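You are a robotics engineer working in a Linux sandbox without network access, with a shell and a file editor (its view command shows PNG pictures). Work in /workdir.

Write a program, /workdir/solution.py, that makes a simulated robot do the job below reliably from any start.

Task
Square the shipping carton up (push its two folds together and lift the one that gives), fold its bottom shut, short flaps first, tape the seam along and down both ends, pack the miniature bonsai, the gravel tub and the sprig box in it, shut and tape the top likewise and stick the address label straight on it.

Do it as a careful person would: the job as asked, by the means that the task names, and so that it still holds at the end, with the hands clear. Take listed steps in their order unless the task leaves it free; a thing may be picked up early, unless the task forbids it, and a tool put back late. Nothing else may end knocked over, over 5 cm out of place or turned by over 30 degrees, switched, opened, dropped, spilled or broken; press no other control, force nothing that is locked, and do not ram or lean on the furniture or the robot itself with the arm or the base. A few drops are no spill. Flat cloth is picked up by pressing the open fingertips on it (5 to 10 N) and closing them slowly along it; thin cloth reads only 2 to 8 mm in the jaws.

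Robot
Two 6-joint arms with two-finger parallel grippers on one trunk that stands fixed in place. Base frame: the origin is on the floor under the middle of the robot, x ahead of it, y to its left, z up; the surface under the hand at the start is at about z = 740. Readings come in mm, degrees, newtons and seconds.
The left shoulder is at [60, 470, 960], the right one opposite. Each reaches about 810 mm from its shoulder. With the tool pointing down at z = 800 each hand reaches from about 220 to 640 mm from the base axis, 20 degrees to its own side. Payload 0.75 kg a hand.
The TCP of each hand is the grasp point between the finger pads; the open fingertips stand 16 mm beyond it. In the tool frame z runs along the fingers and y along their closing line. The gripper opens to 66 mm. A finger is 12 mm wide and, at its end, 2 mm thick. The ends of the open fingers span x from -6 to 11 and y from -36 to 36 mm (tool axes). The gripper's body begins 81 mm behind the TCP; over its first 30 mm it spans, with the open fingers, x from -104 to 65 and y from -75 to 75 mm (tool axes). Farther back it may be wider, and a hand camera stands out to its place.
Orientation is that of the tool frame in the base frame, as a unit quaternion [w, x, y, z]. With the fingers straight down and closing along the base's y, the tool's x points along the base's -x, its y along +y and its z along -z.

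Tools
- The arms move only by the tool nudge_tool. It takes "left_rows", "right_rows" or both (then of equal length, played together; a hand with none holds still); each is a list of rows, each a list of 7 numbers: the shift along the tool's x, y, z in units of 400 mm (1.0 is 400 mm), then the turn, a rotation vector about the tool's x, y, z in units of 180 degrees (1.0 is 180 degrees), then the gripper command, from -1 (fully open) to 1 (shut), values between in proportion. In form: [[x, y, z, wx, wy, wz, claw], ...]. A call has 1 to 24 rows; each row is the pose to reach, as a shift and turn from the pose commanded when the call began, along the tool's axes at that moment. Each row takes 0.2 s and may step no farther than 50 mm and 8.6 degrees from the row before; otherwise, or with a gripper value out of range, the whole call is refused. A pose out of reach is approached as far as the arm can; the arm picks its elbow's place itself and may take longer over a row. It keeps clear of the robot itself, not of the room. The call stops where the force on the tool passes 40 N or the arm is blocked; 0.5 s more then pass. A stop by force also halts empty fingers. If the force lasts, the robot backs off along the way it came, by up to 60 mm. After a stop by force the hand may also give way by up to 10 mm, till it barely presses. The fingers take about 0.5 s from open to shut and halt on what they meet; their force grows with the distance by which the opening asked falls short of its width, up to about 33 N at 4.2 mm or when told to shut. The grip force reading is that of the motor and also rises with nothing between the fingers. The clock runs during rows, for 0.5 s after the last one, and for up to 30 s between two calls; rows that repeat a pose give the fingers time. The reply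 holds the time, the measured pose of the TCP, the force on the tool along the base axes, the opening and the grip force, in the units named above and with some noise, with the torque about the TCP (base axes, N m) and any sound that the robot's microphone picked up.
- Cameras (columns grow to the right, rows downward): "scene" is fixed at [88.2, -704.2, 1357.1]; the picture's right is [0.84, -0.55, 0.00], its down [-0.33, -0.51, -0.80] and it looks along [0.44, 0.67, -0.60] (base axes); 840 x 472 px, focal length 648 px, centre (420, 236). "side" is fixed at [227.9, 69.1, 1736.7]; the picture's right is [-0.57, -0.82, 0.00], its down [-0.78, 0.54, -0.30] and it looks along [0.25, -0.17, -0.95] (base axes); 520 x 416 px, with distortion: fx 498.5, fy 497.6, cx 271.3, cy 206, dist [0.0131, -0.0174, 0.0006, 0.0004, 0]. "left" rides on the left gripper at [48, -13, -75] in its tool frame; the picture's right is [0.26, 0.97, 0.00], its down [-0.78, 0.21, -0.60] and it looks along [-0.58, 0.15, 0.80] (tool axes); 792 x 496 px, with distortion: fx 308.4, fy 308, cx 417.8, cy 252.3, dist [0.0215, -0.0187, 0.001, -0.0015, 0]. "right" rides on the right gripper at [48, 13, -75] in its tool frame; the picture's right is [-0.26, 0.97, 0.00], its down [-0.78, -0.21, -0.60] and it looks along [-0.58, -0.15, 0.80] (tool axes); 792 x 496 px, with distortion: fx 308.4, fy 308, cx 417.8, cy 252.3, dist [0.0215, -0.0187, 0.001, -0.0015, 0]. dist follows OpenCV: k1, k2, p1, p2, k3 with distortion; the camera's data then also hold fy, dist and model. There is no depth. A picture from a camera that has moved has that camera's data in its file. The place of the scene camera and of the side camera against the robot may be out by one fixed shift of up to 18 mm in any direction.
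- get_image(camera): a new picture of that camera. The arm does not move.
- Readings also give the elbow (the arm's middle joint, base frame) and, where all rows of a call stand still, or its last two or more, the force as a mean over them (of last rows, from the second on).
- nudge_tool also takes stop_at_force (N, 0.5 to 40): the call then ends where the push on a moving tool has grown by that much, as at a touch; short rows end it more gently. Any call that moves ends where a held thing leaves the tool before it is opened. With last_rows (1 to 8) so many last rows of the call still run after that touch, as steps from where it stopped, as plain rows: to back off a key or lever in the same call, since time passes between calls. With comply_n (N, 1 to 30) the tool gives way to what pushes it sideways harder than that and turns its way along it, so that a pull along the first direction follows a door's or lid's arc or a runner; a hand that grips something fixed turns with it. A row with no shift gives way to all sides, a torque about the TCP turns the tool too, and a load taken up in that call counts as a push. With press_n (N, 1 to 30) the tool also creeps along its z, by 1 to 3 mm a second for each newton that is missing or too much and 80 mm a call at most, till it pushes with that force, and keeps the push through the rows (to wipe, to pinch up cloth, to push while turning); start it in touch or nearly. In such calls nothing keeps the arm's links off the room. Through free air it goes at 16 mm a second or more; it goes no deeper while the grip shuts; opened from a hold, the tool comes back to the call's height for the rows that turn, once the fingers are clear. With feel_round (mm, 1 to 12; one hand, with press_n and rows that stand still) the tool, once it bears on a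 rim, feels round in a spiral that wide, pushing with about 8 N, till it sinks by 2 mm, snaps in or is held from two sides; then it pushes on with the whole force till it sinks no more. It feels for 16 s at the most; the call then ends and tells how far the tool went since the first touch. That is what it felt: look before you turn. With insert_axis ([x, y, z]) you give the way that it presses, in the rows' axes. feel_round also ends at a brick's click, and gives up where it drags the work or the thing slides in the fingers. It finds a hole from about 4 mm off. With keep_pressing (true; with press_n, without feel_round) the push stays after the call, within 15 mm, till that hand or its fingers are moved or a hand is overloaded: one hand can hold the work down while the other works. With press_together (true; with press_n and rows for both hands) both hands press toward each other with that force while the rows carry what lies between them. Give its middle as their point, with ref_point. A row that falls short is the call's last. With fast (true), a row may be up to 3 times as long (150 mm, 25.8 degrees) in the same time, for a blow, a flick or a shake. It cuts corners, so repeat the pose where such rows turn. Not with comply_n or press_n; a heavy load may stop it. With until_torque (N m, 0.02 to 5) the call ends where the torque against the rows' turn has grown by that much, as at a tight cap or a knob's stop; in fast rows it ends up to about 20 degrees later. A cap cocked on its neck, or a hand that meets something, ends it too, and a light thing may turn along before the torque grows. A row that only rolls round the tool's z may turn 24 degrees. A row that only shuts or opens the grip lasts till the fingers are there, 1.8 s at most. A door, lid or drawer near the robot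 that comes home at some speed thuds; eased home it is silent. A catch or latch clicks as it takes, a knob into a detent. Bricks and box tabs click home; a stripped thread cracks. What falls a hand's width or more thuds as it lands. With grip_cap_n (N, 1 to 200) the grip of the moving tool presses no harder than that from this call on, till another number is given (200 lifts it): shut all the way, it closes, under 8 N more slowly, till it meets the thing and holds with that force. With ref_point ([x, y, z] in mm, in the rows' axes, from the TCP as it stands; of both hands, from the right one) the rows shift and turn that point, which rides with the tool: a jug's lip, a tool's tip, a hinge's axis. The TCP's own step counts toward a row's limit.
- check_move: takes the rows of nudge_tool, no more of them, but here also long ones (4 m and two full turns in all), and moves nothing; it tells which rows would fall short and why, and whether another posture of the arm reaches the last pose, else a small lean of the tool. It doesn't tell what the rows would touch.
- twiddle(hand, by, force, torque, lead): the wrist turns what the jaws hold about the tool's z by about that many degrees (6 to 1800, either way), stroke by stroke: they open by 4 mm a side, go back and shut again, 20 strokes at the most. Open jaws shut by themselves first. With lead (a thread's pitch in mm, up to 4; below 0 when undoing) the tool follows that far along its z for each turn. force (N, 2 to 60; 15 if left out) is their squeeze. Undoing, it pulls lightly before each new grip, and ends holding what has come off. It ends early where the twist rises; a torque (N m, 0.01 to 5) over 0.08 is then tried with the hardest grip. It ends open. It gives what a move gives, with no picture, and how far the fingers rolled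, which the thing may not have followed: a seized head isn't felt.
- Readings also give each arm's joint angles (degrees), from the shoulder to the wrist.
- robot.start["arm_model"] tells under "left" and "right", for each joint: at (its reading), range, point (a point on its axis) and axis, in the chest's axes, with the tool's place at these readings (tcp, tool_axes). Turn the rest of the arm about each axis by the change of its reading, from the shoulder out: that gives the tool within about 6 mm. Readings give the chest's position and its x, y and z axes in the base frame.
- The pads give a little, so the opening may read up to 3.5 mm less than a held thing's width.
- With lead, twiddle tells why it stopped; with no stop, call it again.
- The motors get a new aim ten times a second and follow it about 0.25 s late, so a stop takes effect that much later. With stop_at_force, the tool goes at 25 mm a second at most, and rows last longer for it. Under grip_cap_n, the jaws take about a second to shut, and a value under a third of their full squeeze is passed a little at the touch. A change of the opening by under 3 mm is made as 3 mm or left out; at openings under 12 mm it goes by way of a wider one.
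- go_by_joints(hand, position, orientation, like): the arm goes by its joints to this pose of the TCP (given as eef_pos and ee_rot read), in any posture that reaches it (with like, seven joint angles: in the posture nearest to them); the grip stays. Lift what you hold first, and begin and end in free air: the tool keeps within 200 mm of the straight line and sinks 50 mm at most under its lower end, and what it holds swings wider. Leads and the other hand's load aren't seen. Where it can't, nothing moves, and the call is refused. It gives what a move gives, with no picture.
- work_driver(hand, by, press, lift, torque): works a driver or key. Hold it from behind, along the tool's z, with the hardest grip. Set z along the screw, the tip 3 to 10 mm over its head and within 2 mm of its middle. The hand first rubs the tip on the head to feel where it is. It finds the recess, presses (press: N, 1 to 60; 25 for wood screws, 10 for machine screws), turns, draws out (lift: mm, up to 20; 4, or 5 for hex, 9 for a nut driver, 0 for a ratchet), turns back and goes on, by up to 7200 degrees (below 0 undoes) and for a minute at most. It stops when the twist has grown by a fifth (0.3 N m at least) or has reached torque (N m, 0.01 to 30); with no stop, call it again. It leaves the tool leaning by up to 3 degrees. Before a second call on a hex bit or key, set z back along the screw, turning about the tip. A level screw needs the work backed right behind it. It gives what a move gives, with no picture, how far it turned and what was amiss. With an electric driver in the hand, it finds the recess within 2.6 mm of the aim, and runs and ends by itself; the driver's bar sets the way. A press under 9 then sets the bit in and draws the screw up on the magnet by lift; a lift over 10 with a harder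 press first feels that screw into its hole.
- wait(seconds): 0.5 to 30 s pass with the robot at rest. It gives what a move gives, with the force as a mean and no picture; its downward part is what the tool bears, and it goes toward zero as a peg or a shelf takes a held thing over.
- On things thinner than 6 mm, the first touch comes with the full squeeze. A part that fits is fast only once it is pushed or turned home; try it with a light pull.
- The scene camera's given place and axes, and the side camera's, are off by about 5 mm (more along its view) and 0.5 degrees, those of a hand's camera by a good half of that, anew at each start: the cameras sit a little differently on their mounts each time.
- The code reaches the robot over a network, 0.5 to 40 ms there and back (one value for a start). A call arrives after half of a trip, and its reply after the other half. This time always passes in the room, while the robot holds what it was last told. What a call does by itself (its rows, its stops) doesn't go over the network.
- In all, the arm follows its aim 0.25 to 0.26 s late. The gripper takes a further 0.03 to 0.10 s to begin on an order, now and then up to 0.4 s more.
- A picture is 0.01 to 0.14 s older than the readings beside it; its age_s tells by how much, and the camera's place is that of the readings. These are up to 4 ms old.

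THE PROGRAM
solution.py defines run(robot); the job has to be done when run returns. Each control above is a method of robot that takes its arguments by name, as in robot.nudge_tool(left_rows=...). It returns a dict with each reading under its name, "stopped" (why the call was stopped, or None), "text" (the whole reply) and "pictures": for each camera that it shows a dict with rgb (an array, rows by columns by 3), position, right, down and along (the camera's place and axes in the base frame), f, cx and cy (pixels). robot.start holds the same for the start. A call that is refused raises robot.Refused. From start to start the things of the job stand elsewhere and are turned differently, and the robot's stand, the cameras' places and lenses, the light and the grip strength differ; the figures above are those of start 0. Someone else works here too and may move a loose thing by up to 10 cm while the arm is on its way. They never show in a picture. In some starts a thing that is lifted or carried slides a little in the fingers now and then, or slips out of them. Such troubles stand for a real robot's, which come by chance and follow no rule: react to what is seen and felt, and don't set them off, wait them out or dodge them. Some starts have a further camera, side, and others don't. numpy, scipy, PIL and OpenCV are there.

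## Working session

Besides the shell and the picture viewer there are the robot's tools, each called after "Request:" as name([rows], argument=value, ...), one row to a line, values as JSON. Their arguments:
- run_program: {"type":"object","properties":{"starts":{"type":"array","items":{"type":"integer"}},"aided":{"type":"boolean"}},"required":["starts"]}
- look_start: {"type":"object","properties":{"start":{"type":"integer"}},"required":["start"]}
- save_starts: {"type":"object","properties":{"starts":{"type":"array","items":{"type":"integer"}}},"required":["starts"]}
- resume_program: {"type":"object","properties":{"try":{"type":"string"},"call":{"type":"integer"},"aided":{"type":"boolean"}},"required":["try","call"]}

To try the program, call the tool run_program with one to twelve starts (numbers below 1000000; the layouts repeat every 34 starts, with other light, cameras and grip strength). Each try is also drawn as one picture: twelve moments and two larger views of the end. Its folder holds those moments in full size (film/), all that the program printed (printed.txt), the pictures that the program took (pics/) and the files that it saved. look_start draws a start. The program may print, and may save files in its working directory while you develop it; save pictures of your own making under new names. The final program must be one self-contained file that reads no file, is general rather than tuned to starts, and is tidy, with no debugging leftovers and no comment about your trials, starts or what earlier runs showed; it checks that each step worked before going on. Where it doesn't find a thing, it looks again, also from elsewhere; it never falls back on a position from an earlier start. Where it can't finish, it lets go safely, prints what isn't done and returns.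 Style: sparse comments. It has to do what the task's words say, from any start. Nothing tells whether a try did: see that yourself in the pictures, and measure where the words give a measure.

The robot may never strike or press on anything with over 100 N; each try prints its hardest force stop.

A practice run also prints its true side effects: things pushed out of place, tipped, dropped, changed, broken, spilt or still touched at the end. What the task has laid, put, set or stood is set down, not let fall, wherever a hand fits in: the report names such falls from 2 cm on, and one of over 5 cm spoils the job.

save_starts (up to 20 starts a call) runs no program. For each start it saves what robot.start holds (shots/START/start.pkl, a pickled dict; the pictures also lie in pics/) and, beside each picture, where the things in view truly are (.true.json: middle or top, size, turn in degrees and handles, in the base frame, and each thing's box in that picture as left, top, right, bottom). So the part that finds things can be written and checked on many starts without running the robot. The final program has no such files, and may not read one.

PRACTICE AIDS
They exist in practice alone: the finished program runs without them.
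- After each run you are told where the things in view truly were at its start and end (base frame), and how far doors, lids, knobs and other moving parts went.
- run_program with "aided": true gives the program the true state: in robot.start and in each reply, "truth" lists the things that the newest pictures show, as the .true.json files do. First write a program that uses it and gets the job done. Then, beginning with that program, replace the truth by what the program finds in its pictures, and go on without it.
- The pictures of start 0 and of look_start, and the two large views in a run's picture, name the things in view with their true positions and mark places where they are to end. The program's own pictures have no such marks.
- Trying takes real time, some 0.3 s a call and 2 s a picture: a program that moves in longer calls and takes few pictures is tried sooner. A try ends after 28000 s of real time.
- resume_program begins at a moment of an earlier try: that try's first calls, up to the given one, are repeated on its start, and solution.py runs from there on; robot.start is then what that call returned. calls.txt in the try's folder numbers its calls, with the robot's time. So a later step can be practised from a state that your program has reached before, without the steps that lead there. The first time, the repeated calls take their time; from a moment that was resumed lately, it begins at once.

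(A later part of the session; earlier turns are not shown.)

```bash
cd /workdir && wc -l dev/*.py && cat mk && cat dev/base.py
```

```text
   70 dev/aid.py
  103 dev/base.py
   39 dev/dry.py
  132 dev/geo.py
   25 dev/gun.py
   25 dev/kin.py
   96 dev/rig.py
   88 dev/rig_old.py
   41 dev/x_cal.py
   21 dev/x_cap.py
    4 dev/x_dbg.py
   12 dev/x_fold.py
   29 dev/x_fr.py
   29 dev/x_gun.py
   23 dev/x_gun2.py
   23 dev/x_hull.py
   17 dev/x_ko.py
   25 dev/x_long.py
   13 dev/x_over.py
   14 dev/x_pen.py
   20 dev/x_roll.py
   17 dev/x_short.py
   18 dev/x_sq.py
   22 dev/x_sq2.py
    5 dev/x_t.py
   12 dev/x_tape.py
   11 dev/x_tape2.py
   27 dev/x_up.py
  961 total
#!/usr/bin/env python3
import sys,glob,pickle,base64,subprocess,os
os.chdir('/workdir'); f,*a=sys.argv[1:]; st=''; off=base=0
if len(a)>1:
    d=glob.glob(f'runs/{a[0]}*')[0]; off=int(a[1]); L=pickle.load(open(d+'/log.pkl','rb'))
    base=len([l for l in open(d+'/calls.txt') if l.strip()])-len([l for l in L if l[0] not in('note','start')])
    try: st=base64.b64encode(pickle.load(open(d+'/state.pkl','rb'))[1][off]).decode()
    except Exception as e: print('no snapshot',repr(e)[:50])
open('solution.py','w').write(f'STATE={st!r}; OFFSET={off}; BASE={base}\n'+''.join(open(x).read() for x in['dev/base.py','dev/rig.py','dev/aid.py','dev/geo.py']+f.split('+')))
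o=subprocess.run(['python3','dev/dry.py']+a,capture_output=True,text=True); t=o.stderr.split('\n')
print('\n'.join([l for l in t if 'near trunk' in l][:2]+[l for l in t if l and 'near trunk' not in l][-6:]+[o.stdout.strip()]))
import numpy as np, cv2, pickle
from scipy.spatial.transform import Rotation as Rot
SIDE={'left':-1,'right':1}
HANDS=('left','right')
TOOL=np.array([[0,0,1.],[0,1,0],[-1,0,0]])
QLO=np.array([-175,-104,2,-175,-105,-175.]); QHI=np.array([175,70,178,175,126,175.])
def rx(a): c,s=np.cos(a),np.sin(a); return np.array([[1,0,0],[0,c,-s],[0,s,c]])
def ry(a): c,s=np.cos(a),np.sin(a); return np.array([[c,0,s],[0,1,0],[-s,0,c]])
def rz(a): c,s=np.cos(a),np.sin(a); return np.array([[c,-s,0],[s,c,0],[0,0,1]])
def q2R(q): return Rot.from_quat([q[1],q[2],q[3],q[0]]).as_matrix()
def R2q(R): q=Rot.from_matrix(R).as_quat(); return [float(q[3]),float(q[0]),float(q[1]),float(q[2])]
def rv(R): return Rot.from_matrix(R).as_rotvec()
def ex(w): return Rot.from_rotvec(w).as_matrix()
def unit(v): v=np.array(v,float); return v/np.linalg.norm(v)
def frame(z,y):
    z=unit(z); y=np.array(y,float); y=unit(y-z*(y@z))
    return np.stack([np.cross(y,z),y,z],1)
def chain(h,q):
    s=SIDE[h]; q=np.radians(q)
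    S=np.array([60,-470.*s,960]); R1=rz(s*q[0]); R2=R1@ry(q[1]); E=S+R2@[60,0,300]
    R3=R2@ry(q[2]-np.pi/2); W=E+R3@[300,0,0]; R4=R3@rx(s*q[3]); R5=R4@ry(q[4]); R6=R5@rx(s*q[5])
    T=W+R6@[199.6,0,0]
    return T,R6@TOOL,np.array([S,S,E,W,W,W]),np.array([s*R1[:,2],R2[:,1],R3[:,1],s*R4[:,0],R5[:,1],s*R6[:,0]])
def fk(h,q): return chain(h,q)[:2]
def ik(h,p,R,near=None):
    s=SIDE[h]; R6=R@TOOL.T; W=p-R6[:,0]*199.6-[60,-470.*s,960]
    a=np.arctan2(W[1],W[0]); r=np.hypot(W[0],W[1]); d=np.hypot(r,W[2]); U=np.hypot(60,300)
    if d>U+300-1 or d<60: return None
    up=np.arctan2(r,W[2])-np.arccos((U*U+d*d-9e4)/(2*U*d)); q2=up-np.arctan2(60,300)
    pitch=np.arctan2(-(W[2]-U*np.cos(up)),r-U*np.sin(up))
    M=(rz(a)@ry(pitch)).T@R6; best=None
    for sg in(1,-1):
        q5=sg*np.arccos(np.clip(M[0,0],-1,1)); q4=np.arctan2(sg*M[1,0],-sg*M[2,0]); q6=np.arctan2(sg*M[0,1],sg*M[0,2])
        q=np.degrees([s*a,q2,pitch-q2+np.pi/2,s*q4,q5,s*q6])
        if near is None: return q
        q[[3,5]]+=360*np.round((np.asarray(near)[[3,5]]-q[[3,5]])/360)
        if best is None or np.abs(q-near).sum()<np.abs(best-near).sum(): best=q
    return best
def margin(q): return -99 if q is None else min((q-QLO).min(),(QHI-q).min())
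def q6(r,h): q=r[h+'_joint angles']; return np.array(q[:2]+q[3:],float)
def jac(h,q):
    T,R,P,A=chain(h,q); return np.vstack([np.cross(A,T-P).T/1000,A.T])
class Log:
    def __init__(s,robot): s.r=robot; s.start=robot.start; s.Refused=robot.Refused; s.log=[('start',{},robot.start)]
    def __getattr__(s,n):
        def f(**kw):
            r=getattr(s.r,n)(**kw); s.log.append((n,kw,r)); return r
        return f
    def note(s,**kw): s.log.append(('note',kw,{}))
    def save(s):
        out=[]
        for n,kw,r in s.log:
            r=dict(r); r['pictures']={c:dict(p,rgb=cv2.imencode('.jpg',p['rgb'],[1,96])[1]) for c,p in r.get('pictures',{}).items()}; out.append((n,kw,r))
        pickle.dump(out,open('log.pkl','wb'))
def load(d):
    L=pickle.load(open(d+'/log.pkl','rb'))
    for n,kw,r in L:
        for p in r['pictures'].values(): p['rgb']=cv2.imdecode(p['rgb'],1)
    return L
class Cam:
    def __init__(s,pic):
        s.rgb=pic['rgb']; s.p=np.array(pic['position'],float)
        U,_,V=np.linalg.svd(np.array([pic['right'],pic['down'],pic['along']],float).T); s.R=U@V
        s.f=np.array([pic['f'],pic.get('fy',pic['f'])]); s.c=np.array([pic['cx'],pic['cy']])-0.5
        s.k=np.array(pic.get('dist',[0]*5),float); s.h,s.w=s.rgb.shape[:2]
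    def warp(s,x,y):
        r2=np.minimum(x*x+y*y,3.2); k=s.k; a=1+r2*(k[0]+r2*(k[1]+r2*k[4]))
        return x*a+2*k[2]*x*y+k[3]*(r2+2*x*x),y*a+k[2]*(r2+2*y*y)+2*k[3]*x*y
    def px(s,P):
        X=(np.asarray(P,float)-s.p)@s.R; z=np.maximum(X[...,2],1.)
        x,y=s.warp(np.clip(X[...,0]/z,-4,4),np.clip(X[...,1]/z,-4,4))
        return np.stack([x,y],-1)*s.f+s.c
    def ray(s,uv):
        d=(np.asarray(uv,float)-s.c)/s.f; x,y=d[...,0].copy(),d[...,1].copy()
        for _ in range(12):
            a,b=s.warp(x,y); x+=d[...,0]-a; y+=d[...,1]-b
        return np.stack([x,y,np.ones_like(x)],-1)@s.R.T
    def at(s,uv,z):
        d=s.ray(uv); return s.p+d*((z-s.p[2])/d[...,2])[...,None]
def truecam(pic,rd,h,dq,mount=(0,0,0,0,0,0)):
    c=Cam(pic); q=q6(rd,h); a,A=fk(h,q); b,B=fk(h,q+dq); m=np.array(mount,float)
    b=b+B@m[:3]; B=B@ex(np.radians(m[3:]))
    c.p=b+B@A.T@(c.p-a); c.R=B@A.T@c.R; return c
def rect(cam,o,u,v,ur,vr,s=2.):
    U,V=np.meshgrid(np.arange(ur[0],ur[1],1/s),np.arange(vr[1],vr[0],-1/s))
    uv=cam.px(np.array(o)+U[...,None]*u+V[...,None]*v).astype(np.float32)
    return cv2.remap(cam.rgb,uv[...,0],uv[...,1],cv2.INTER_CUBIC)
def grid(im,ur,vr,s,d=20):
    im=np.ascontiguousarray(im[...,::-1]); o=im.copy()
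    for x in range(int(np.ceil(ur[0]/d))*d,int(ur[1]),d):
        cv2.line(o,(int((x-ur[0])*s),0),(int((x-ur[0])*s),9999),(255,255,255)); 
    for y in range(int(np.ceil(vr[0]/d))*d,int(vr[1]),d):
        cv2.line(o,(0,int((vr[1]-y)*s)),(9999,int((vr[1]-y)*s)),(255,255,255))
    im=cv2.addWeighted(im,.7,o,.3,0)
    for x in range(int(np.ceil(ur[0]/d))*d,int(ur[1]),d): cv2.putText(im,str(x),(int((x-ur[0])*s)+1,10),0,.35,(0,255,255))
    for y in range(int(np.ceil(vr[0]/d))*d,int(vr[1]),d): cv2.putText(im,str(y),(0,int((vr[1]-y)*s)-2),0,.35,(0,255,255))
    return im
def hull(h,p,R,gap=66.):
    g=gap/2; P=[(x*a,y*b,z) for a in(-1,1) for b in(-1,1) for x,y,z in((6,g+2,16),(25,g+25,-48),(32,75,-75),(32,75,-95),(30,30,-130),(30,35,-200))]
    P+=[(x,y,z) for x in(-110,-70) for y in(-25,25) for z in(-97,-130)]+[(65,13*SIDE[h]+y,z) for y in(-22,22) for z in(-70,-100)]
    return np.array(P,float)@R.T+p
def trunk_gap(h,p,R,gap=66.):
    P=hull(h,p,R,gap); return np.maximum(P[:,0]-174,P[:,2]-846).min()
```

```bash
cd /workdir
cat dev/rig.py dev/aid.py dev/geo.py dev/dry.py
```

```text
TABLE=740.
UP=np.array([0,0,1.])
STIFF=np.array([72,160,136,100,60,20.])
def grip_value(mm): return float(np.clip(1-mm/33.,-1,1))
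def gravity(h,q):
    T,R,P,A=chain(h,q); S,E,W=P[0],P[2],P[3]; t=np.zeros(6)
    for m,c,n in((.8,S+.68*(E-S),2),(.75,E+.6*(W-E),3),(.95,W+.5*(T-W),6)):
        t[:n]+=(np.cross(c-P[:n],[0,0,-9.81*m/1000])*A[:n]).sum(1)
    return t
def slack(h,q):
    G=gravity(h,q)
    return G*[0,.135,.15,.3,.15,0],np.array([.21,.2+.05*abs(G[1]),.42,.1,.1,.22])
class Rig:
    def __init__(s,robot):
        s.r=robot; s.last=robot.start
        s.dq={h:np.zeros(6) for h in HANDS}
        s.cmd={h:s.read(h) for h in HANDS}
        s.bias={h:np.zeros(6) for h in HANDS}; s.way={h:np.zeros(6) for h in HANDS}
        s.push={h:np.zeros(3) for h in HANDS}; s.twist={h:np.zeros(3) for h in HANDS}; s.goal={}
        s.gap={h:(66. if s.last[h+'_opening']>60 else s.last[h+'_opening']) if s.last[h+'_grasp_force']<8 else 0. for h in HANDS}
    def read(s,h): return np.array(s.last[h+'_eef_pos'],float),q2R(s.last[h+'_ee_rot'])
    def q(s,h):
        q=q6(s.last,h); p,R=s.read(h); a,A=fk(h,q); J=jac(h,q); J[:3]*=5
        return q+s.dq[h]+np.degrees(np.linalg.solve(J.T@J+.01*np.eye(6),J.T@np.r_[(p-a)/200,rv(R@A.T)]))
    def pose(s,h): return fk(h,s.q(h))
    def aim(s,h): return s.goal.get(h) or s.pose(h)
    def force(s,h): return np.array(s.last[h+'_force'],float)
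    def joints(s,h,path):
        q=s.q(h); out=[]
        for p,R,*_ in path:
            q=ik(h,np.array(p,float),R,q)
            if q is None or margin(q-s.dq[h])<0 or abs(q[4])<8: raise ValueError(f'{h} hand cannot reach {np.round(p)} {q}')
            out.append(q)
        return out
    def play(s,paths,**kw):
        n=max(len(v) for v in paths.values()); nom={}
        for h,v in paths.items():
            v=v+[v[-1]]*(n-len(v)); at=s.q(h); nom[h]=[]; Q=s.joints(h,v); s.goal[h]=v[-1][:2]
            for q,(_,_,g) in zip(Q,v):
                sag,rub=slack(h,q); go=np.abs(q-at)>.06
                s.way[h]=np.where(go,np.sign(q-at),s.way[h]*.7); at=np.where(go,q,at)
                c=q-s.dq[h]-sag+rub*s.way[h]+s.bias[h]+np.degrees(jac(h,q).T@np.r_[s.push[h],s.twist[h]]/STIFF)
                nom[h].append(fk(h,np.clip(c,QLO+.3,QHI-.3))+(g,))
        rows={h:[] for h in paths}; prev={h:s.cmd[h] for h in paths}
        for k in range(n):
            m=max(max(np.linalg.norm(nom[h][k][0]-prev[h][0])/49,np.linalg.norm(rv(prev[h][1].T@nom[h][k][1]))/np.radians(8.4)) for h in paths)
            m=max(1,int(np.ceil(m)))
            for h in paths:
                p,R,g=nom[h][k]; p0,R0=prev[h]; w=rv(R0.T@R)
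                rows[h]+=[(p0+(p-p0)*j/m,R0@ex(w*j/m),g) for j in range(1,m+1)]; prev[h]=(p,R)
        n=len(next(iter(rows.values()))); per=int(np.ceil(n/np.ceil(n/24)))
        for i in range(0,n,per):
            args={}
            for h in paths:
                p0,R0=s.cmd[h]; args[h+'_rows']=[]
                for p,R,g in rows[h][i:i+per]:
                    if g is not None: s.gap[h]=g
                    args[h+'_rows'].append([float(v) for v in(*(R0.T@(p-p0)/400),*(rv(R0.T@R)/np.pi),grip_value(s.gap[h]))])
                s.cmd[h]=(p,R)
            s.last=s.r.nudge_tool(**args,**kw)
            why=s.last['stopped'] or next((l for l in s.last['text'].split('\n') if 'out of reach' in l),None)
            if why:
                print('  !',why)
                for h in HANDS:
                    if h in paths or h in why: s.cmd[h]=s.read(h); s.goal.pop(h,0); s.bias[h][:]=0; s.push[h]=np.zeros(3); s.twist[h]=np.zeros(3)
                return why
    def line(s,h,p,R=None,g=None,step=40.,start=None,n=None):
        p0,R0=start or s.aim(h); R=R0 if R is None else R; p=np.array(p,float); w=rv(R0.T@R)
        n=n or int(max(1,np.ceil(np.linalg.norm(p-p0)/step),np.ceil(np.degrees(np.linalg.norm(w))/7)))
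        return [(p0+(p-p0)*k/n,R0@ex(w*k/n),g) for k in range(1,n+1)]
    def jline(s,h,p,R,g=None,like=None):
        q0=s.q(h); q1=ik(h,np.array(p,float),R,like)
        if q1 is None: raise ValueError(f'{h} hand cannot reach {np.round(p)}')
        q1[[3,5]]=(q1[[3,5]]+180)%360-180
        ts=np.linspace(0,1,60); P=[fk(h,q0+(q1-q0)*t) for t in ts]
        c=np.r_[0,np.cumsum([max(np.linalg.norm(b[0]-a[0])/42,np.linalg.norm(rv(a[1].T@b[1]))/np.radians(7.3),np.abs(q1-q0).max()/59/12) for a,b in zip(P,P[1:])])]
        n=max(1,int(np.ceil(c[-1]))); s.bias[h][:]=0
        return [fk(h,q0+(q1-q0)*t)+(g,) for t in np.interp(np.arange(1,n+1)/n*c[-1],c,ts)]
    def move(s,h,p,R=None,g=None,step=40.,**kw): return s.play({h:s.line(h,p,R,g,step)},**kw)
    def jmove(s,h,p,R,g=None,like=None): return s.play({h:s.jline(h,p,R,g,like)})
    def miss(s,h): return s.pose(h)[0]-s.aim(h)[0]
    def learn(s,h,gain=.85,most=1.5):
        e=ik(h,*s.aim(h),s.q(h))-s.q(h); s.bias[h]=np.clip(s.bias[h]+gain*e,-most,most)
    def settle(s,*hands,tol=1.,tries=4,most=1.5):
        for _ in range(tries):
            off=[h for h in hands if np.linalg.norm(s.miss(h))>tol]
            if not off: return True
            for h in off: s.learn(h,most=most)
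            if s.play({h:[s.aim(h)+(None,)] for h in off}): return False
    def anchor(s,h):
        q=s.q(h); c=q-s.dq[h]-slack(h,q)[0]; p,R=fk(h,c); s.goal[h]=s.pose(h)
        s.last=s.r.go_by_joints(hand=h,position=[float(x) for x in p],orientation=R2q(R),like=[float(x) for x in(c[0],c[1],0,*c[2:])]); s.cmd[h]=(p,R)
    def grip(s,h,g,n=3,**kw): return s.play({h:[s.aim(h)+(g,)]*n},**kw)
    def wait(s,t): s.last=s.r.wait(seconds=t)
    def look(s,name):
        r=s.r.get_image(camera=name); s.seen=r; return Cam(r['pictures'][name])
np.set_printoptions(suppress=True,linewidth=170,precision=1)
DQ={7:{'left':[.57,-.08,.19,-1.95,.07,-.21],'right':[-1.09,.26,.15,4.09,-1.73,1.7]},1:{'left':[.08,.22,-.36,-.13,.24,3.56],'right':[-.11,-.09,.37,.55,-.93,.25]}}
def truth(b):
    T={}
    for n,kw,r in b.r.log[::-1]:
        if 'truth' in r: return {t['name'].replace('shipping carton ','').replace('shipping ',''):t for t in r['truth']}
def show(b,tag,hands=HANDS,more=()):
    T=truth(b); o=f'{tag} #{len([l for l in b.r.log if l[0] not in("note","start")])}'
    for h in hands: o+=f' {h[0]}:{b.pose(h)[0].round()} e{(b.pose(h)[0]-b.aim(h)[0]).round()} F{b.force(h).round()} o{b.last[h+"_opening"]:.0f}'
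    ang=' '.join(''.join(w[0] if w!='back' else 'k' for w in n.split()[:2])+'%d'%T[n]['now'] for n in sorted(T) if 'now' in T[n] and (abs(T[n]['now'])>=1))
    c=T.get('carton'); o+=' | '+ang+(f" C{np.array(c['centre']).astype(int)} y{c['yaw']:.0f} t{c['tilt']}" if c else '')
    for m in more:
        if m in T: o+=f" {m}{np.array(T[m]['centre']).astype(int)} y{T[m].get('yaw')} t{T[m].get('tilt')}"
    x={k:str(v)[:70] for k,v in b.last.items() if k=="stopped" and v or 'sound' in k or 'hear' in k}
    print(o,x or '')
SNAP={}
def ncall(b): return OFFSET+len([l for l in b.r.log if l[0] not in("note","start")])
def snap(b): SNAP[ncall(b)]=pickle.dumps({k:v for k,v in b.__dict__.items() if k not in('r','last','seen')})
def run(robot):
    import sys,traceback,base64
    old=sys.stdout; sys.stdout=open('out.txt','w')
    robot=Log(robot); b=Rig(robot)
    if STATE: b.__dict__.update(pickle.loads(base64.b64decode(STATE)))
    try: main(b)
    except Exception: print(traceback.format_exc(limit=-3))
    finally: robot.save(); snap(b); pickle.dump((OFFSET,SNAP),open('state.pkl','wb')); sys.stdout.close(); sys.stdout=old
def tilt(head,down):
    a=np.radians(down); return unit(head)*np.cos(a)-UP*np.sin(a)
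def best(h,p,z,y):
    c=[frame(z,y),frame(z,-np.array(y))]
    return max(c,key=lambda R:-999 if ik(h,p,R) is None else -abs(ik(h,p,R)[5]))
def camlook(h,eye,target,roll=0.,axis=(-.3,0,.95)):
    ax=unit([axis[0],axis[1]-.1*SIDE[h],axis[2]]); d=unit(np.array(target,float)-eye); bestv=None
    A=frame(ax,[0,1,0])
    for a in range(0,360,15):
        R=frame(d,np.cross(d,[.3,.2,1]))@rz(np.radians(a))@A.T; p=eye-R@[48,13*SIDE[h],-75]; q=ik(h,p,R)
        if q is None or q[4]<15 or abs(q[3])>150: continue
        sc=-abs(q[5]-roll)-max(0,40-q[2])*5
        if bestv is None or sc>bestv[0]: bestv=(sc,p,R)
    return bestv[1:]
def ang(b):
    T=truth(b); return ' '.join(''.join(w[0] if w!='back' else 'k' for w in n.split()[:2])+'%.1f'%T[n]['now'] for n in sorted(T) if 'now' in T[n] and abs(T[n]['now'])>=.1 and n!='back wall')
def S(b,tag,cam=None,hands=HANDS):
    if cam: b.look(cam)
    snap(b); T=truth(b); o=f'{tag} #{ncall(b)}'
    I=lambda x:','.join('%d'%round(v) for v in x)
    for h in hands: o+=f' {h[0]}:{I(b.pose(h)[0])} e{I(b.miss(h))} F{I(b.force(h))}'
    c=T.get('carton'); print(o,'|',ang(b),f"C{I(c['centre'])} y{c['yaw']:.0f} t{c['tilt']}" if c else '',{k:str(v)[:70] for k,v in b.last.items() if k=="stopped" and v or 'sound' in k or 'hear' in k} or '')
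def lowtip(R,gap): return R[:,2]*16-np.sign(R[2,1])*R[:,1]*(gap/2+2)
def cframe(b):
    t=truth(b)['carton']; a=np.radians(t['yaw']); d=np.array([np.cos(a),np.sin(a),0]); return np.array([*t['centre'][:2],TABLE]),d,np.cross(UP,d)
def path_margin(h,path,dq=0):
    q=ik(h,*path[0][:2]); m=99
    for p,R,*_ in path:
        q=ik(h,np.array(p,float),R,q) if q is not None else None
        if q is None: return -99
        m=min(m,margin(q-dq),abs(q[4])-12,trunk_gap(h,p,R))
    return m
def rolls(h,pts,z,y):
    return max([frame(z,y),frame(z,-np.array(y))],key=lambda R:path_margin(h,[(p,R) for p in pts]))
def tipz(b,h,gap=66): p,R=b.pose(h); return (p+lowtip(R,gap))[2]
def begin(b,s=7):
    b.dq={h:np.array(v) for h,v in DQ[s].items()}
    for h in HANDS: b.anchor(h)
def tube(b):
    T=truth(b); t=T['carton']; a=np.radians(t['yaw']); d=np.array([np.cos(a),np.sin(a),0])
    th=[T[n]['now'] if n!='back wall' else 180-T[n]['now'] for n in('left wall','right wall','back wall') if n in T]
    return np.array(t['centre'],float),d,np.cross(UP,d),th[0]
def pick_roll(h,make):
    return max((make(1),make(-1)),key=lambda P:path_margin(h,P))
def hand_dist(h,p,R,gap,P,fingers=True):
    x,y,z=((P-p)@R).T
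    def box(x0,x1,y0,y1,z0,z1):
        e=np.stack([np.maximum(x0-x,x-x1),np.maximum(y0-y,y-y1),np.maximum(z0-z,z-z1)])
        return np.linalg.norm(np.maximum(e,0),axis=0)+np.minimum(e.max(0),0)
    c=13*SIDE[h]; D=[box(-32,32,-75,75,-95,-75),box(-38,30,-35,35,-215,-85),box(-110,-38,-25,25,-130,-97),box(32,65,c-22,c+22,-100,-72)]
    if fingers:
        k=np.clip(16-z,0,64); D.append(box(-6-.3*k,6+.3*k,-99,99,-75,16)*0+np.max([.96*(np.abs(x)-6-.3*k),gap/2-np.abs(y),.94*(np.abs(y)-gap/2-2-.36*k),z-16,-75-z],0))
    return np.min(D,0).min()
def sheet(o,a,b,n=9.):
    s=np.linspace(0,1,int(np.linalg.norm(a)/n)+2); t=np.linspace(0,1,int(np.linalg.norm(b)/n)+2)
    return (o+s[:,None,None]*a+t[None,:,None]*b).reshape(-1,3)
class Box:
    def __init__(s,c,head,mid):
        s.c=np.array([c[0],c[1],mid],float); a=np.radians(head); s.d=np.array([np.cos(a),np.sin(a),0]); s.v=np.cross(UP,s.d); s.head=head
    def at(s,u,v,z): return s.c+s.d*u+s.v*v+UP*z
    def side(s,k):
        return {'l':(-s.d,111.8,51.8,143),'r':(s.d,111.8,51.8,143),'f':(-s.v,76.8,55.7,215),'k':(s.v,76.8,55.7,215)}[k]
    def flap(s,k,deg,r,off=0.,along=0.):
        o,w,z,_=s.side(k); a=np.radians(deg); t=s.v if k in 'lr' else s.d
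        return s.c+o*w+UP*z+r*(UP*np.cos(a)-o*np.sin(a))+off*(o*np.cos(a)+UP*np.sin(a))+t*along
    def flap_pts(s,k,deg,n=9.):
        w=s.side(k)[3]; o=s.flap(k,deg,0,0,-w/2); return sheet(o,s.flap(k,deg,76.3,0,-w/2)-o,s.flap(k,deg,0,0,w/2)-o,n)
    def wall_pts(s,k):
        w=s.side(k)[3]+7; o=s.flap(k,0,0,0,-w/2); return sheet(o,-UP*111,s.flap(k,0,0,0,w/2)-o)
def orient(head,down,roll):
    z=tilt([np.cos(np.radians(head)),np.sin(np.radians(head)),0],down); return frame(z,[-np.sin(np.radians(head)),np.cos(np.radians(head)),0])@rz(np.radians(roll))
def reach_margin(h,path):
    q=ik(h,*path[0][:2]); m=99
    for p,R,*_ in path:
        q=ik(h,np.array(p,float),R,q) if q is not None else None
        if q is None: return -99
        m=min(m,margin(q),abs(q[4])-12,trunk_gap(h,p,R),(q[2]-2)*0+(592-np.linalg.norm(p-R[:,2]*199.6-[60,-470*SIDE[h],960]))*.7)
    return m
def tbox(b):
    T=truth(b); t=T['carton']; a=np.radians(t['yaw']); v=np.array([-np.sin(a),np.cos(a),0]); c=np.array(t['centre'],float)
    if 'carton inside' in T and np.dot(np.array(T['carton inside']['top'])-c,v)<0: a+=np.pi; v=-v
    return Box(c+v*76.8,np.degrees(a),c[2]+.5)
def tip(p,R): return p-R[:,2]*16
def edge(B,k,a,R,beyond=22,along=0.,gap=0):
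    o=B.side(k)[0]; f=unit(R[:,2]*[1,1,0]); p=B.flap(k,a,76.3,0,along)+f*beyond-R[:,2]*16; P=B.flap_pts(k,a,3); P=P[np.linalg.norm(P-p,axis=1)<60]; lo,hi=-30,40
    for z in np.arange(40,-30,-.5):
        if hand_dist('left',p+UP*z,R,gap,P)<1.75: return p+UP*z
def chains(h,Q):
    s=SIDE[h]; Q=np.radians(Q); E=lambda a,t:Rot.from_euler(a,t[:,None]).as_matrix()
    S=np.array([60,-470.*s,960]); R2=E('z',s*Q[:,0])@E('y',Q[:,1]); R3=R2@E('y',Q[:,2]-np.pi/2)
    elbow=S+R2@[60,0,300]; wrist=elbow+R3@[300,0,0]; R6=R3@E('x',s*Q[:,3])@E('y',Q[:,4])@E('x',s*Q[:,5])
    return S,elbow,wrist,wrist+R6@[199.6,0,0],R6@TOOL
def hand_balls(h,gap):
    g=gap/2; B=[(0,s*(g+y),z,r) for s in(-1,1) for y,z,r in((1,12,6),(4,0,11),(8,-18,17),(12,-40,24),(12,-62,26))]
    B+=[(x,y,-85,18) for x in(-17,17) for y in(-60,-30,0,30,60)]
    return np.array(B+[(-5,0,-115,42),(0,0,-160,42),(0,0,-200,45),(-90,0,-113,35),(-55,0,-110,25),(50,13*SIDE[h],-85,25)],float)
def arm_balls(h,Q,gap,load=None):
    S,E,W,T,R=chains(h,np.atleast_2d(Q)); B=hand_balls(h,gap)
    if load is not None: B=np.vstack([B,load])
    t=np.linspace(0,.85,5)[None,:,None]
    P=np.concatenate([T[:,None]+B[:,:3]@R.transpose(0,2,1),E[:,None]+(W-E)[:,None]*t,S+(E-S)[:,None]*t[:,2:]],1)
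    return P,np.r_[B[:,3],[40]*5,[50]*3]
def block(c,head,size): return np.array(c,float),rz(np.radians(head)),np.array(size,float)/2
def clearance(b,h,Q,gap=None):
    P,r=arm_balls(h,Q,b.gap[h] if gap is None else gap,b.load.get(h)); o='left' if h=='right' else 'right'
    D=[P[...,2]-TABLE,np.maximum(P[...,0]-174,P[...,2]-846)+8]
    for c,R,half in b.things.values():
        e=np.abs((P-c)@R)-half; D.append(np.linalg.norm(np.maximum(e,0),axis=-1)+np.minimum(e.max(-1),0))
    O,ro=arm_balls(o,b.q(o),b.gap[o],b.load.get(o))
    D.append((np.sqrt(np.maximum((P*P).sum(-1)[...,None]-2*P@O[0].T+(O[0]*O[0]).sum(-1),0))-ro).min(-1)-10)
    return (np.min(D,0)-r).min(1)
WEIGHT=np.array([8,8,6,3,4,1.5])
def route(b,h,qa,qb,gap=None,room=25.):
    ca,cb=clearance(b,h,np.array([qa,qb]),gap); span=lambda u,v:np.linalg.norm((u-v)*WEIGHT,axis=-1); rng=np.random.default_rng(1)
    def free(u,v):
        Q=np.linspace(u,v,int(span(u,v)/22)+2)
        need=np.minimum(room,np.minimum(ca-3+.1*span(Q,qa),cb-3+.1*span(Q,qb)))
        return (clearance(b,h,Q,gap)>=need).all()
    if free(qa,qb): return [qa,qb]
    lo=np.maximum(QLO+8,[-60,-80,22,-170,min(16,qa[4],qb[4]),-170]); hi=QHI-8; trees=[[[qa]],[[qb]]]
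    for k in range(1500):
        q=np.clip(qa+(qb-qa)*rng.choice([0,1,rng.random()])+rng.normal(size=6)*[8,12,12,20,15,20]*rng.uniform(.3,1.5+k/200),lo,hi); found=[]
        for T in trees:
            near=min(T,key=lambda w:span(w[-1],q))
            if free(near[-1],q): T.append(near+[q]); found.append(near)
        if len(found)==2: break
    else: raise ValueError(f'no free way for the {h} hand')
    way=found[0]+[q]+found[1][::-1]
    for _ in range(25):
        if len(way)<3: break
        i,j=sorted(rng.choice(len(way)-1,2,replace=False)); u,v=(way[n]+(way[n+1]-way[n])*rng.random() for n in(i,j))
        if free(u,v): way=way[:i+1]+[u,v]+way[j+1:]
    return way
def spare(h,q):
    if q is None: return -99
    p,R=fk(h,q); return min(margin(q),abs(q[4])-10,trunk_gap(h,p,R),(592-np.linalg.norm(p-R[:,2]*199.6-[60,-470*SIDE[h],960]))*.7)
def posture(h,path):
    q=ik(h,np.array(path[0][0],float),path[0][1]); out=[(-99,q)]
    for first in(q,q*[1,1,1,1,-1,1]-np.sign(q)*[0,0,0,180,0,180]) if q is not None else():
        m=99; c=first
        for p,R,*_ in path:
            c=ik(h,np.array(p,float),R,c); m=min(m,spare(h,c))
            if c is None: break
        out.append((m,first))
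    return max(out,key=lambda o:min(o[0],25)+(o[1] is not None and o[1][4]>0))
def hop(b,h,q):
    c=q-b.dq[h]-slack(h,q)[0]; p,R=fk(h,c); b.goal[h]=fk(h,q)
    b.last=b.r.go_by_joints(hand=h,position=[float(x) for x in p],orientation=R2q(R),like=[float(x) for x in(c[0],c[1],0,*c[2:])]); b.cmd[h]=(p,R)
def travel(b,h,p,R,g=None,then=()):
    m,qb=posture(h,[(p,R),*then])
    if m<-2: raise ValueError(f'{h} hand cannot reach {np.round(p)} {m:.0f} {qb}')
    way=route(b,h,b.q(h),qb,max(b.gap[h],g or 0)); Q=np.vstack([np.linspace(u,v,30) for u,v in zip(way,way[1:])]); T,A=chains(h,Q)[3:]
    turn=Rot.from_matrix(A[:-1].transpose(0,2,1)@A[1:]).magnitude()
    c=np.r_[0,np.cumsum(np.max([np.linalg.norm(np.diff(T,axis=0),axis=1)/40,np.degrees(turn)/7.2,np.abs(np.diff(Q,axis=0)).max(1)/11],0)+1e-9)]
    n=int(np.ceil(c[-1])); t=np.arange(1,n+1)/n*c[-1]; b.bias[h][:]=0; b.push[h]=np.zeros(3); b.twist[h]=np.zeros(3)
    rows=[]; side=np.sign(b.q(h)[4]); Q=np.stack([np.interp(t,c,x) for x in Q.T],1)
    for i,q in enumerate(Q):
        if q[4]*side>=9: rows.append(fk(h,q)+(g,)); continue
        why=rows and b.play({h:rows}); rows=[]
        if why: return why
        hop(b,h,q); side=np.sign(q[4])*(abs(q[4])>=9)
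    return b.play({h:rows or [fk(h,qb)+(g,)]})
def world(b,B=None,top=132,gun=True):
    b.things={'card':block((720,-100,870),0,(200,900,270)),'feeder':block((581,220,777),-90,(120,118,76))}
    if not hasattr(b,'load'): b.load={}
    if gun: b.things['gun']=block((464,-456,769),10,(307,125,58))
    if B: b.things['box']=block((*B.c[:2],(TABLE+B.c[2]+top)/2),B.head,(228,158,B.c[2]+top-TABLE))
def comply(b,h): J=jac(h,b.q(h))[:3]; return 1000*J@(J/STIFF).T
def follow(b,paths,most=10.,per=2,gain=.75,note=None):
    n=max(len(v) for v in paths.values())
    for i in range(0,n,per):
        why=b.play({h:v[i:i+per] or v[-1:] for h,v in paths.items()})
        if why: return why
        for h in paths:
            b.push[h][2]=np.clip(b.push[h][2]-gain*b.miss(h)[2]/(comply(b,h)[2,2]+.25),-most,0)
        if note: note(i)
# kinematic mock: python3 dev/dry.py [start] [run call]
import sys,pickle,json,glob,os,numpy as np
sys.path.insert(0,'/workdir'); exec(open('/workdir/dev/base.py').read())
S=sys.argv[1] if len(sys.argv)>1 else '7'
import solution
class Mock:
    class Refused(Exception): pass
    def __init__(s):
        if len(sys.argv)>2:
            L=[l for l in load(glob.glob(f'/workdir/runs/{sys.argv[1]}*')[0]) if l[0]!='note']; k=int(sys.argv[2])-solution.BASE; st=dict(L[0][2]); 
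            for l in L[:k+1]:
                pics=dict(st['pictures'],**l[2]['pictures']); st.update(l[2]); st['pictures']=pics
            s.start=st
        else:
            s.start=pickle.load(open(f'/workdir/shots/{S}/start.pkl','rb')); T={}
            for f in glob.glob(f'/workdir/shots/{S}/pics/*.true.json'):
                for t in json.load(open(f))['things']: T[t['name']]=t
            s.start['truth']=list(T.values())
        s.st=dict(s.start,stopped=None,text=''); s.n=0
    def out(s): s.n+=1; return dict(s.st,pictures={})
    def nudge_tool(s,**kw):
        for h in HANDS:
            rows=kw.get(h+'_rows')
            if not rows: continue
            assert len(rows)<=24
            p0,R0=np.array(s.st[h+'_eef_pos']),q2R(s.st[h+'_ee_rot']); q=q6(s.st,h)
            for r in rows:
                p,R=p0+R0@np.array(r[:3])*400,R0@ex(np.array(r[3:6])*np.pi); q=ik(h,p,R,q)
                assert q is not None and margin(q)>=0,(h,p,q)
                if trunk_gap(h,p,R)<0: print('near trunk',h,p.round(),round(trunk_gap(h,p,R)),file=sys.stderr)
            s.st[h+'_eef_pos']=list(p); s.st[h+'_ee_rot']=R2q(R); s.st[h+'_joint angles']=[q[0],q[1],0,*q[2:]]; s.st[h+'_opening']=33*(1-r[6])
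        return s.out()
    def get_image(s,camera): return dict(s.out(),pictures={camera:s.start['pictures'].get(camera) or list(s.start['pictures'].values())[0]})
    def go_by_joints(s,hand,position,orientation,like=None):
        q=ik(hand,np.array(position),q2R(orientation),None if like is None else np.array(like[:2]+like[3:])); s.st[hand+'_eef_pos']=position; s.st[hand+'_ee_rot']=orientation; s.st[hand+'_joint angles']=[q[0],q[1],0,*q[2:]]; return s.out()
    def wait(s,seconds): return s.out()
    def check_move(s,**kw): return s.out()
import solution; os.chdir('/workdir/tmp'); m=Mock(); solution.run(m)
t=open('out.txt').read(); i=t.find('Traceback'); print('dry ok, calls',m.n) if i<0 else print(t[max(0,i-200):i]+'\n'.join(l for l in t[i:].split('\n') if '~~' not in l and '^^' not in l))
```

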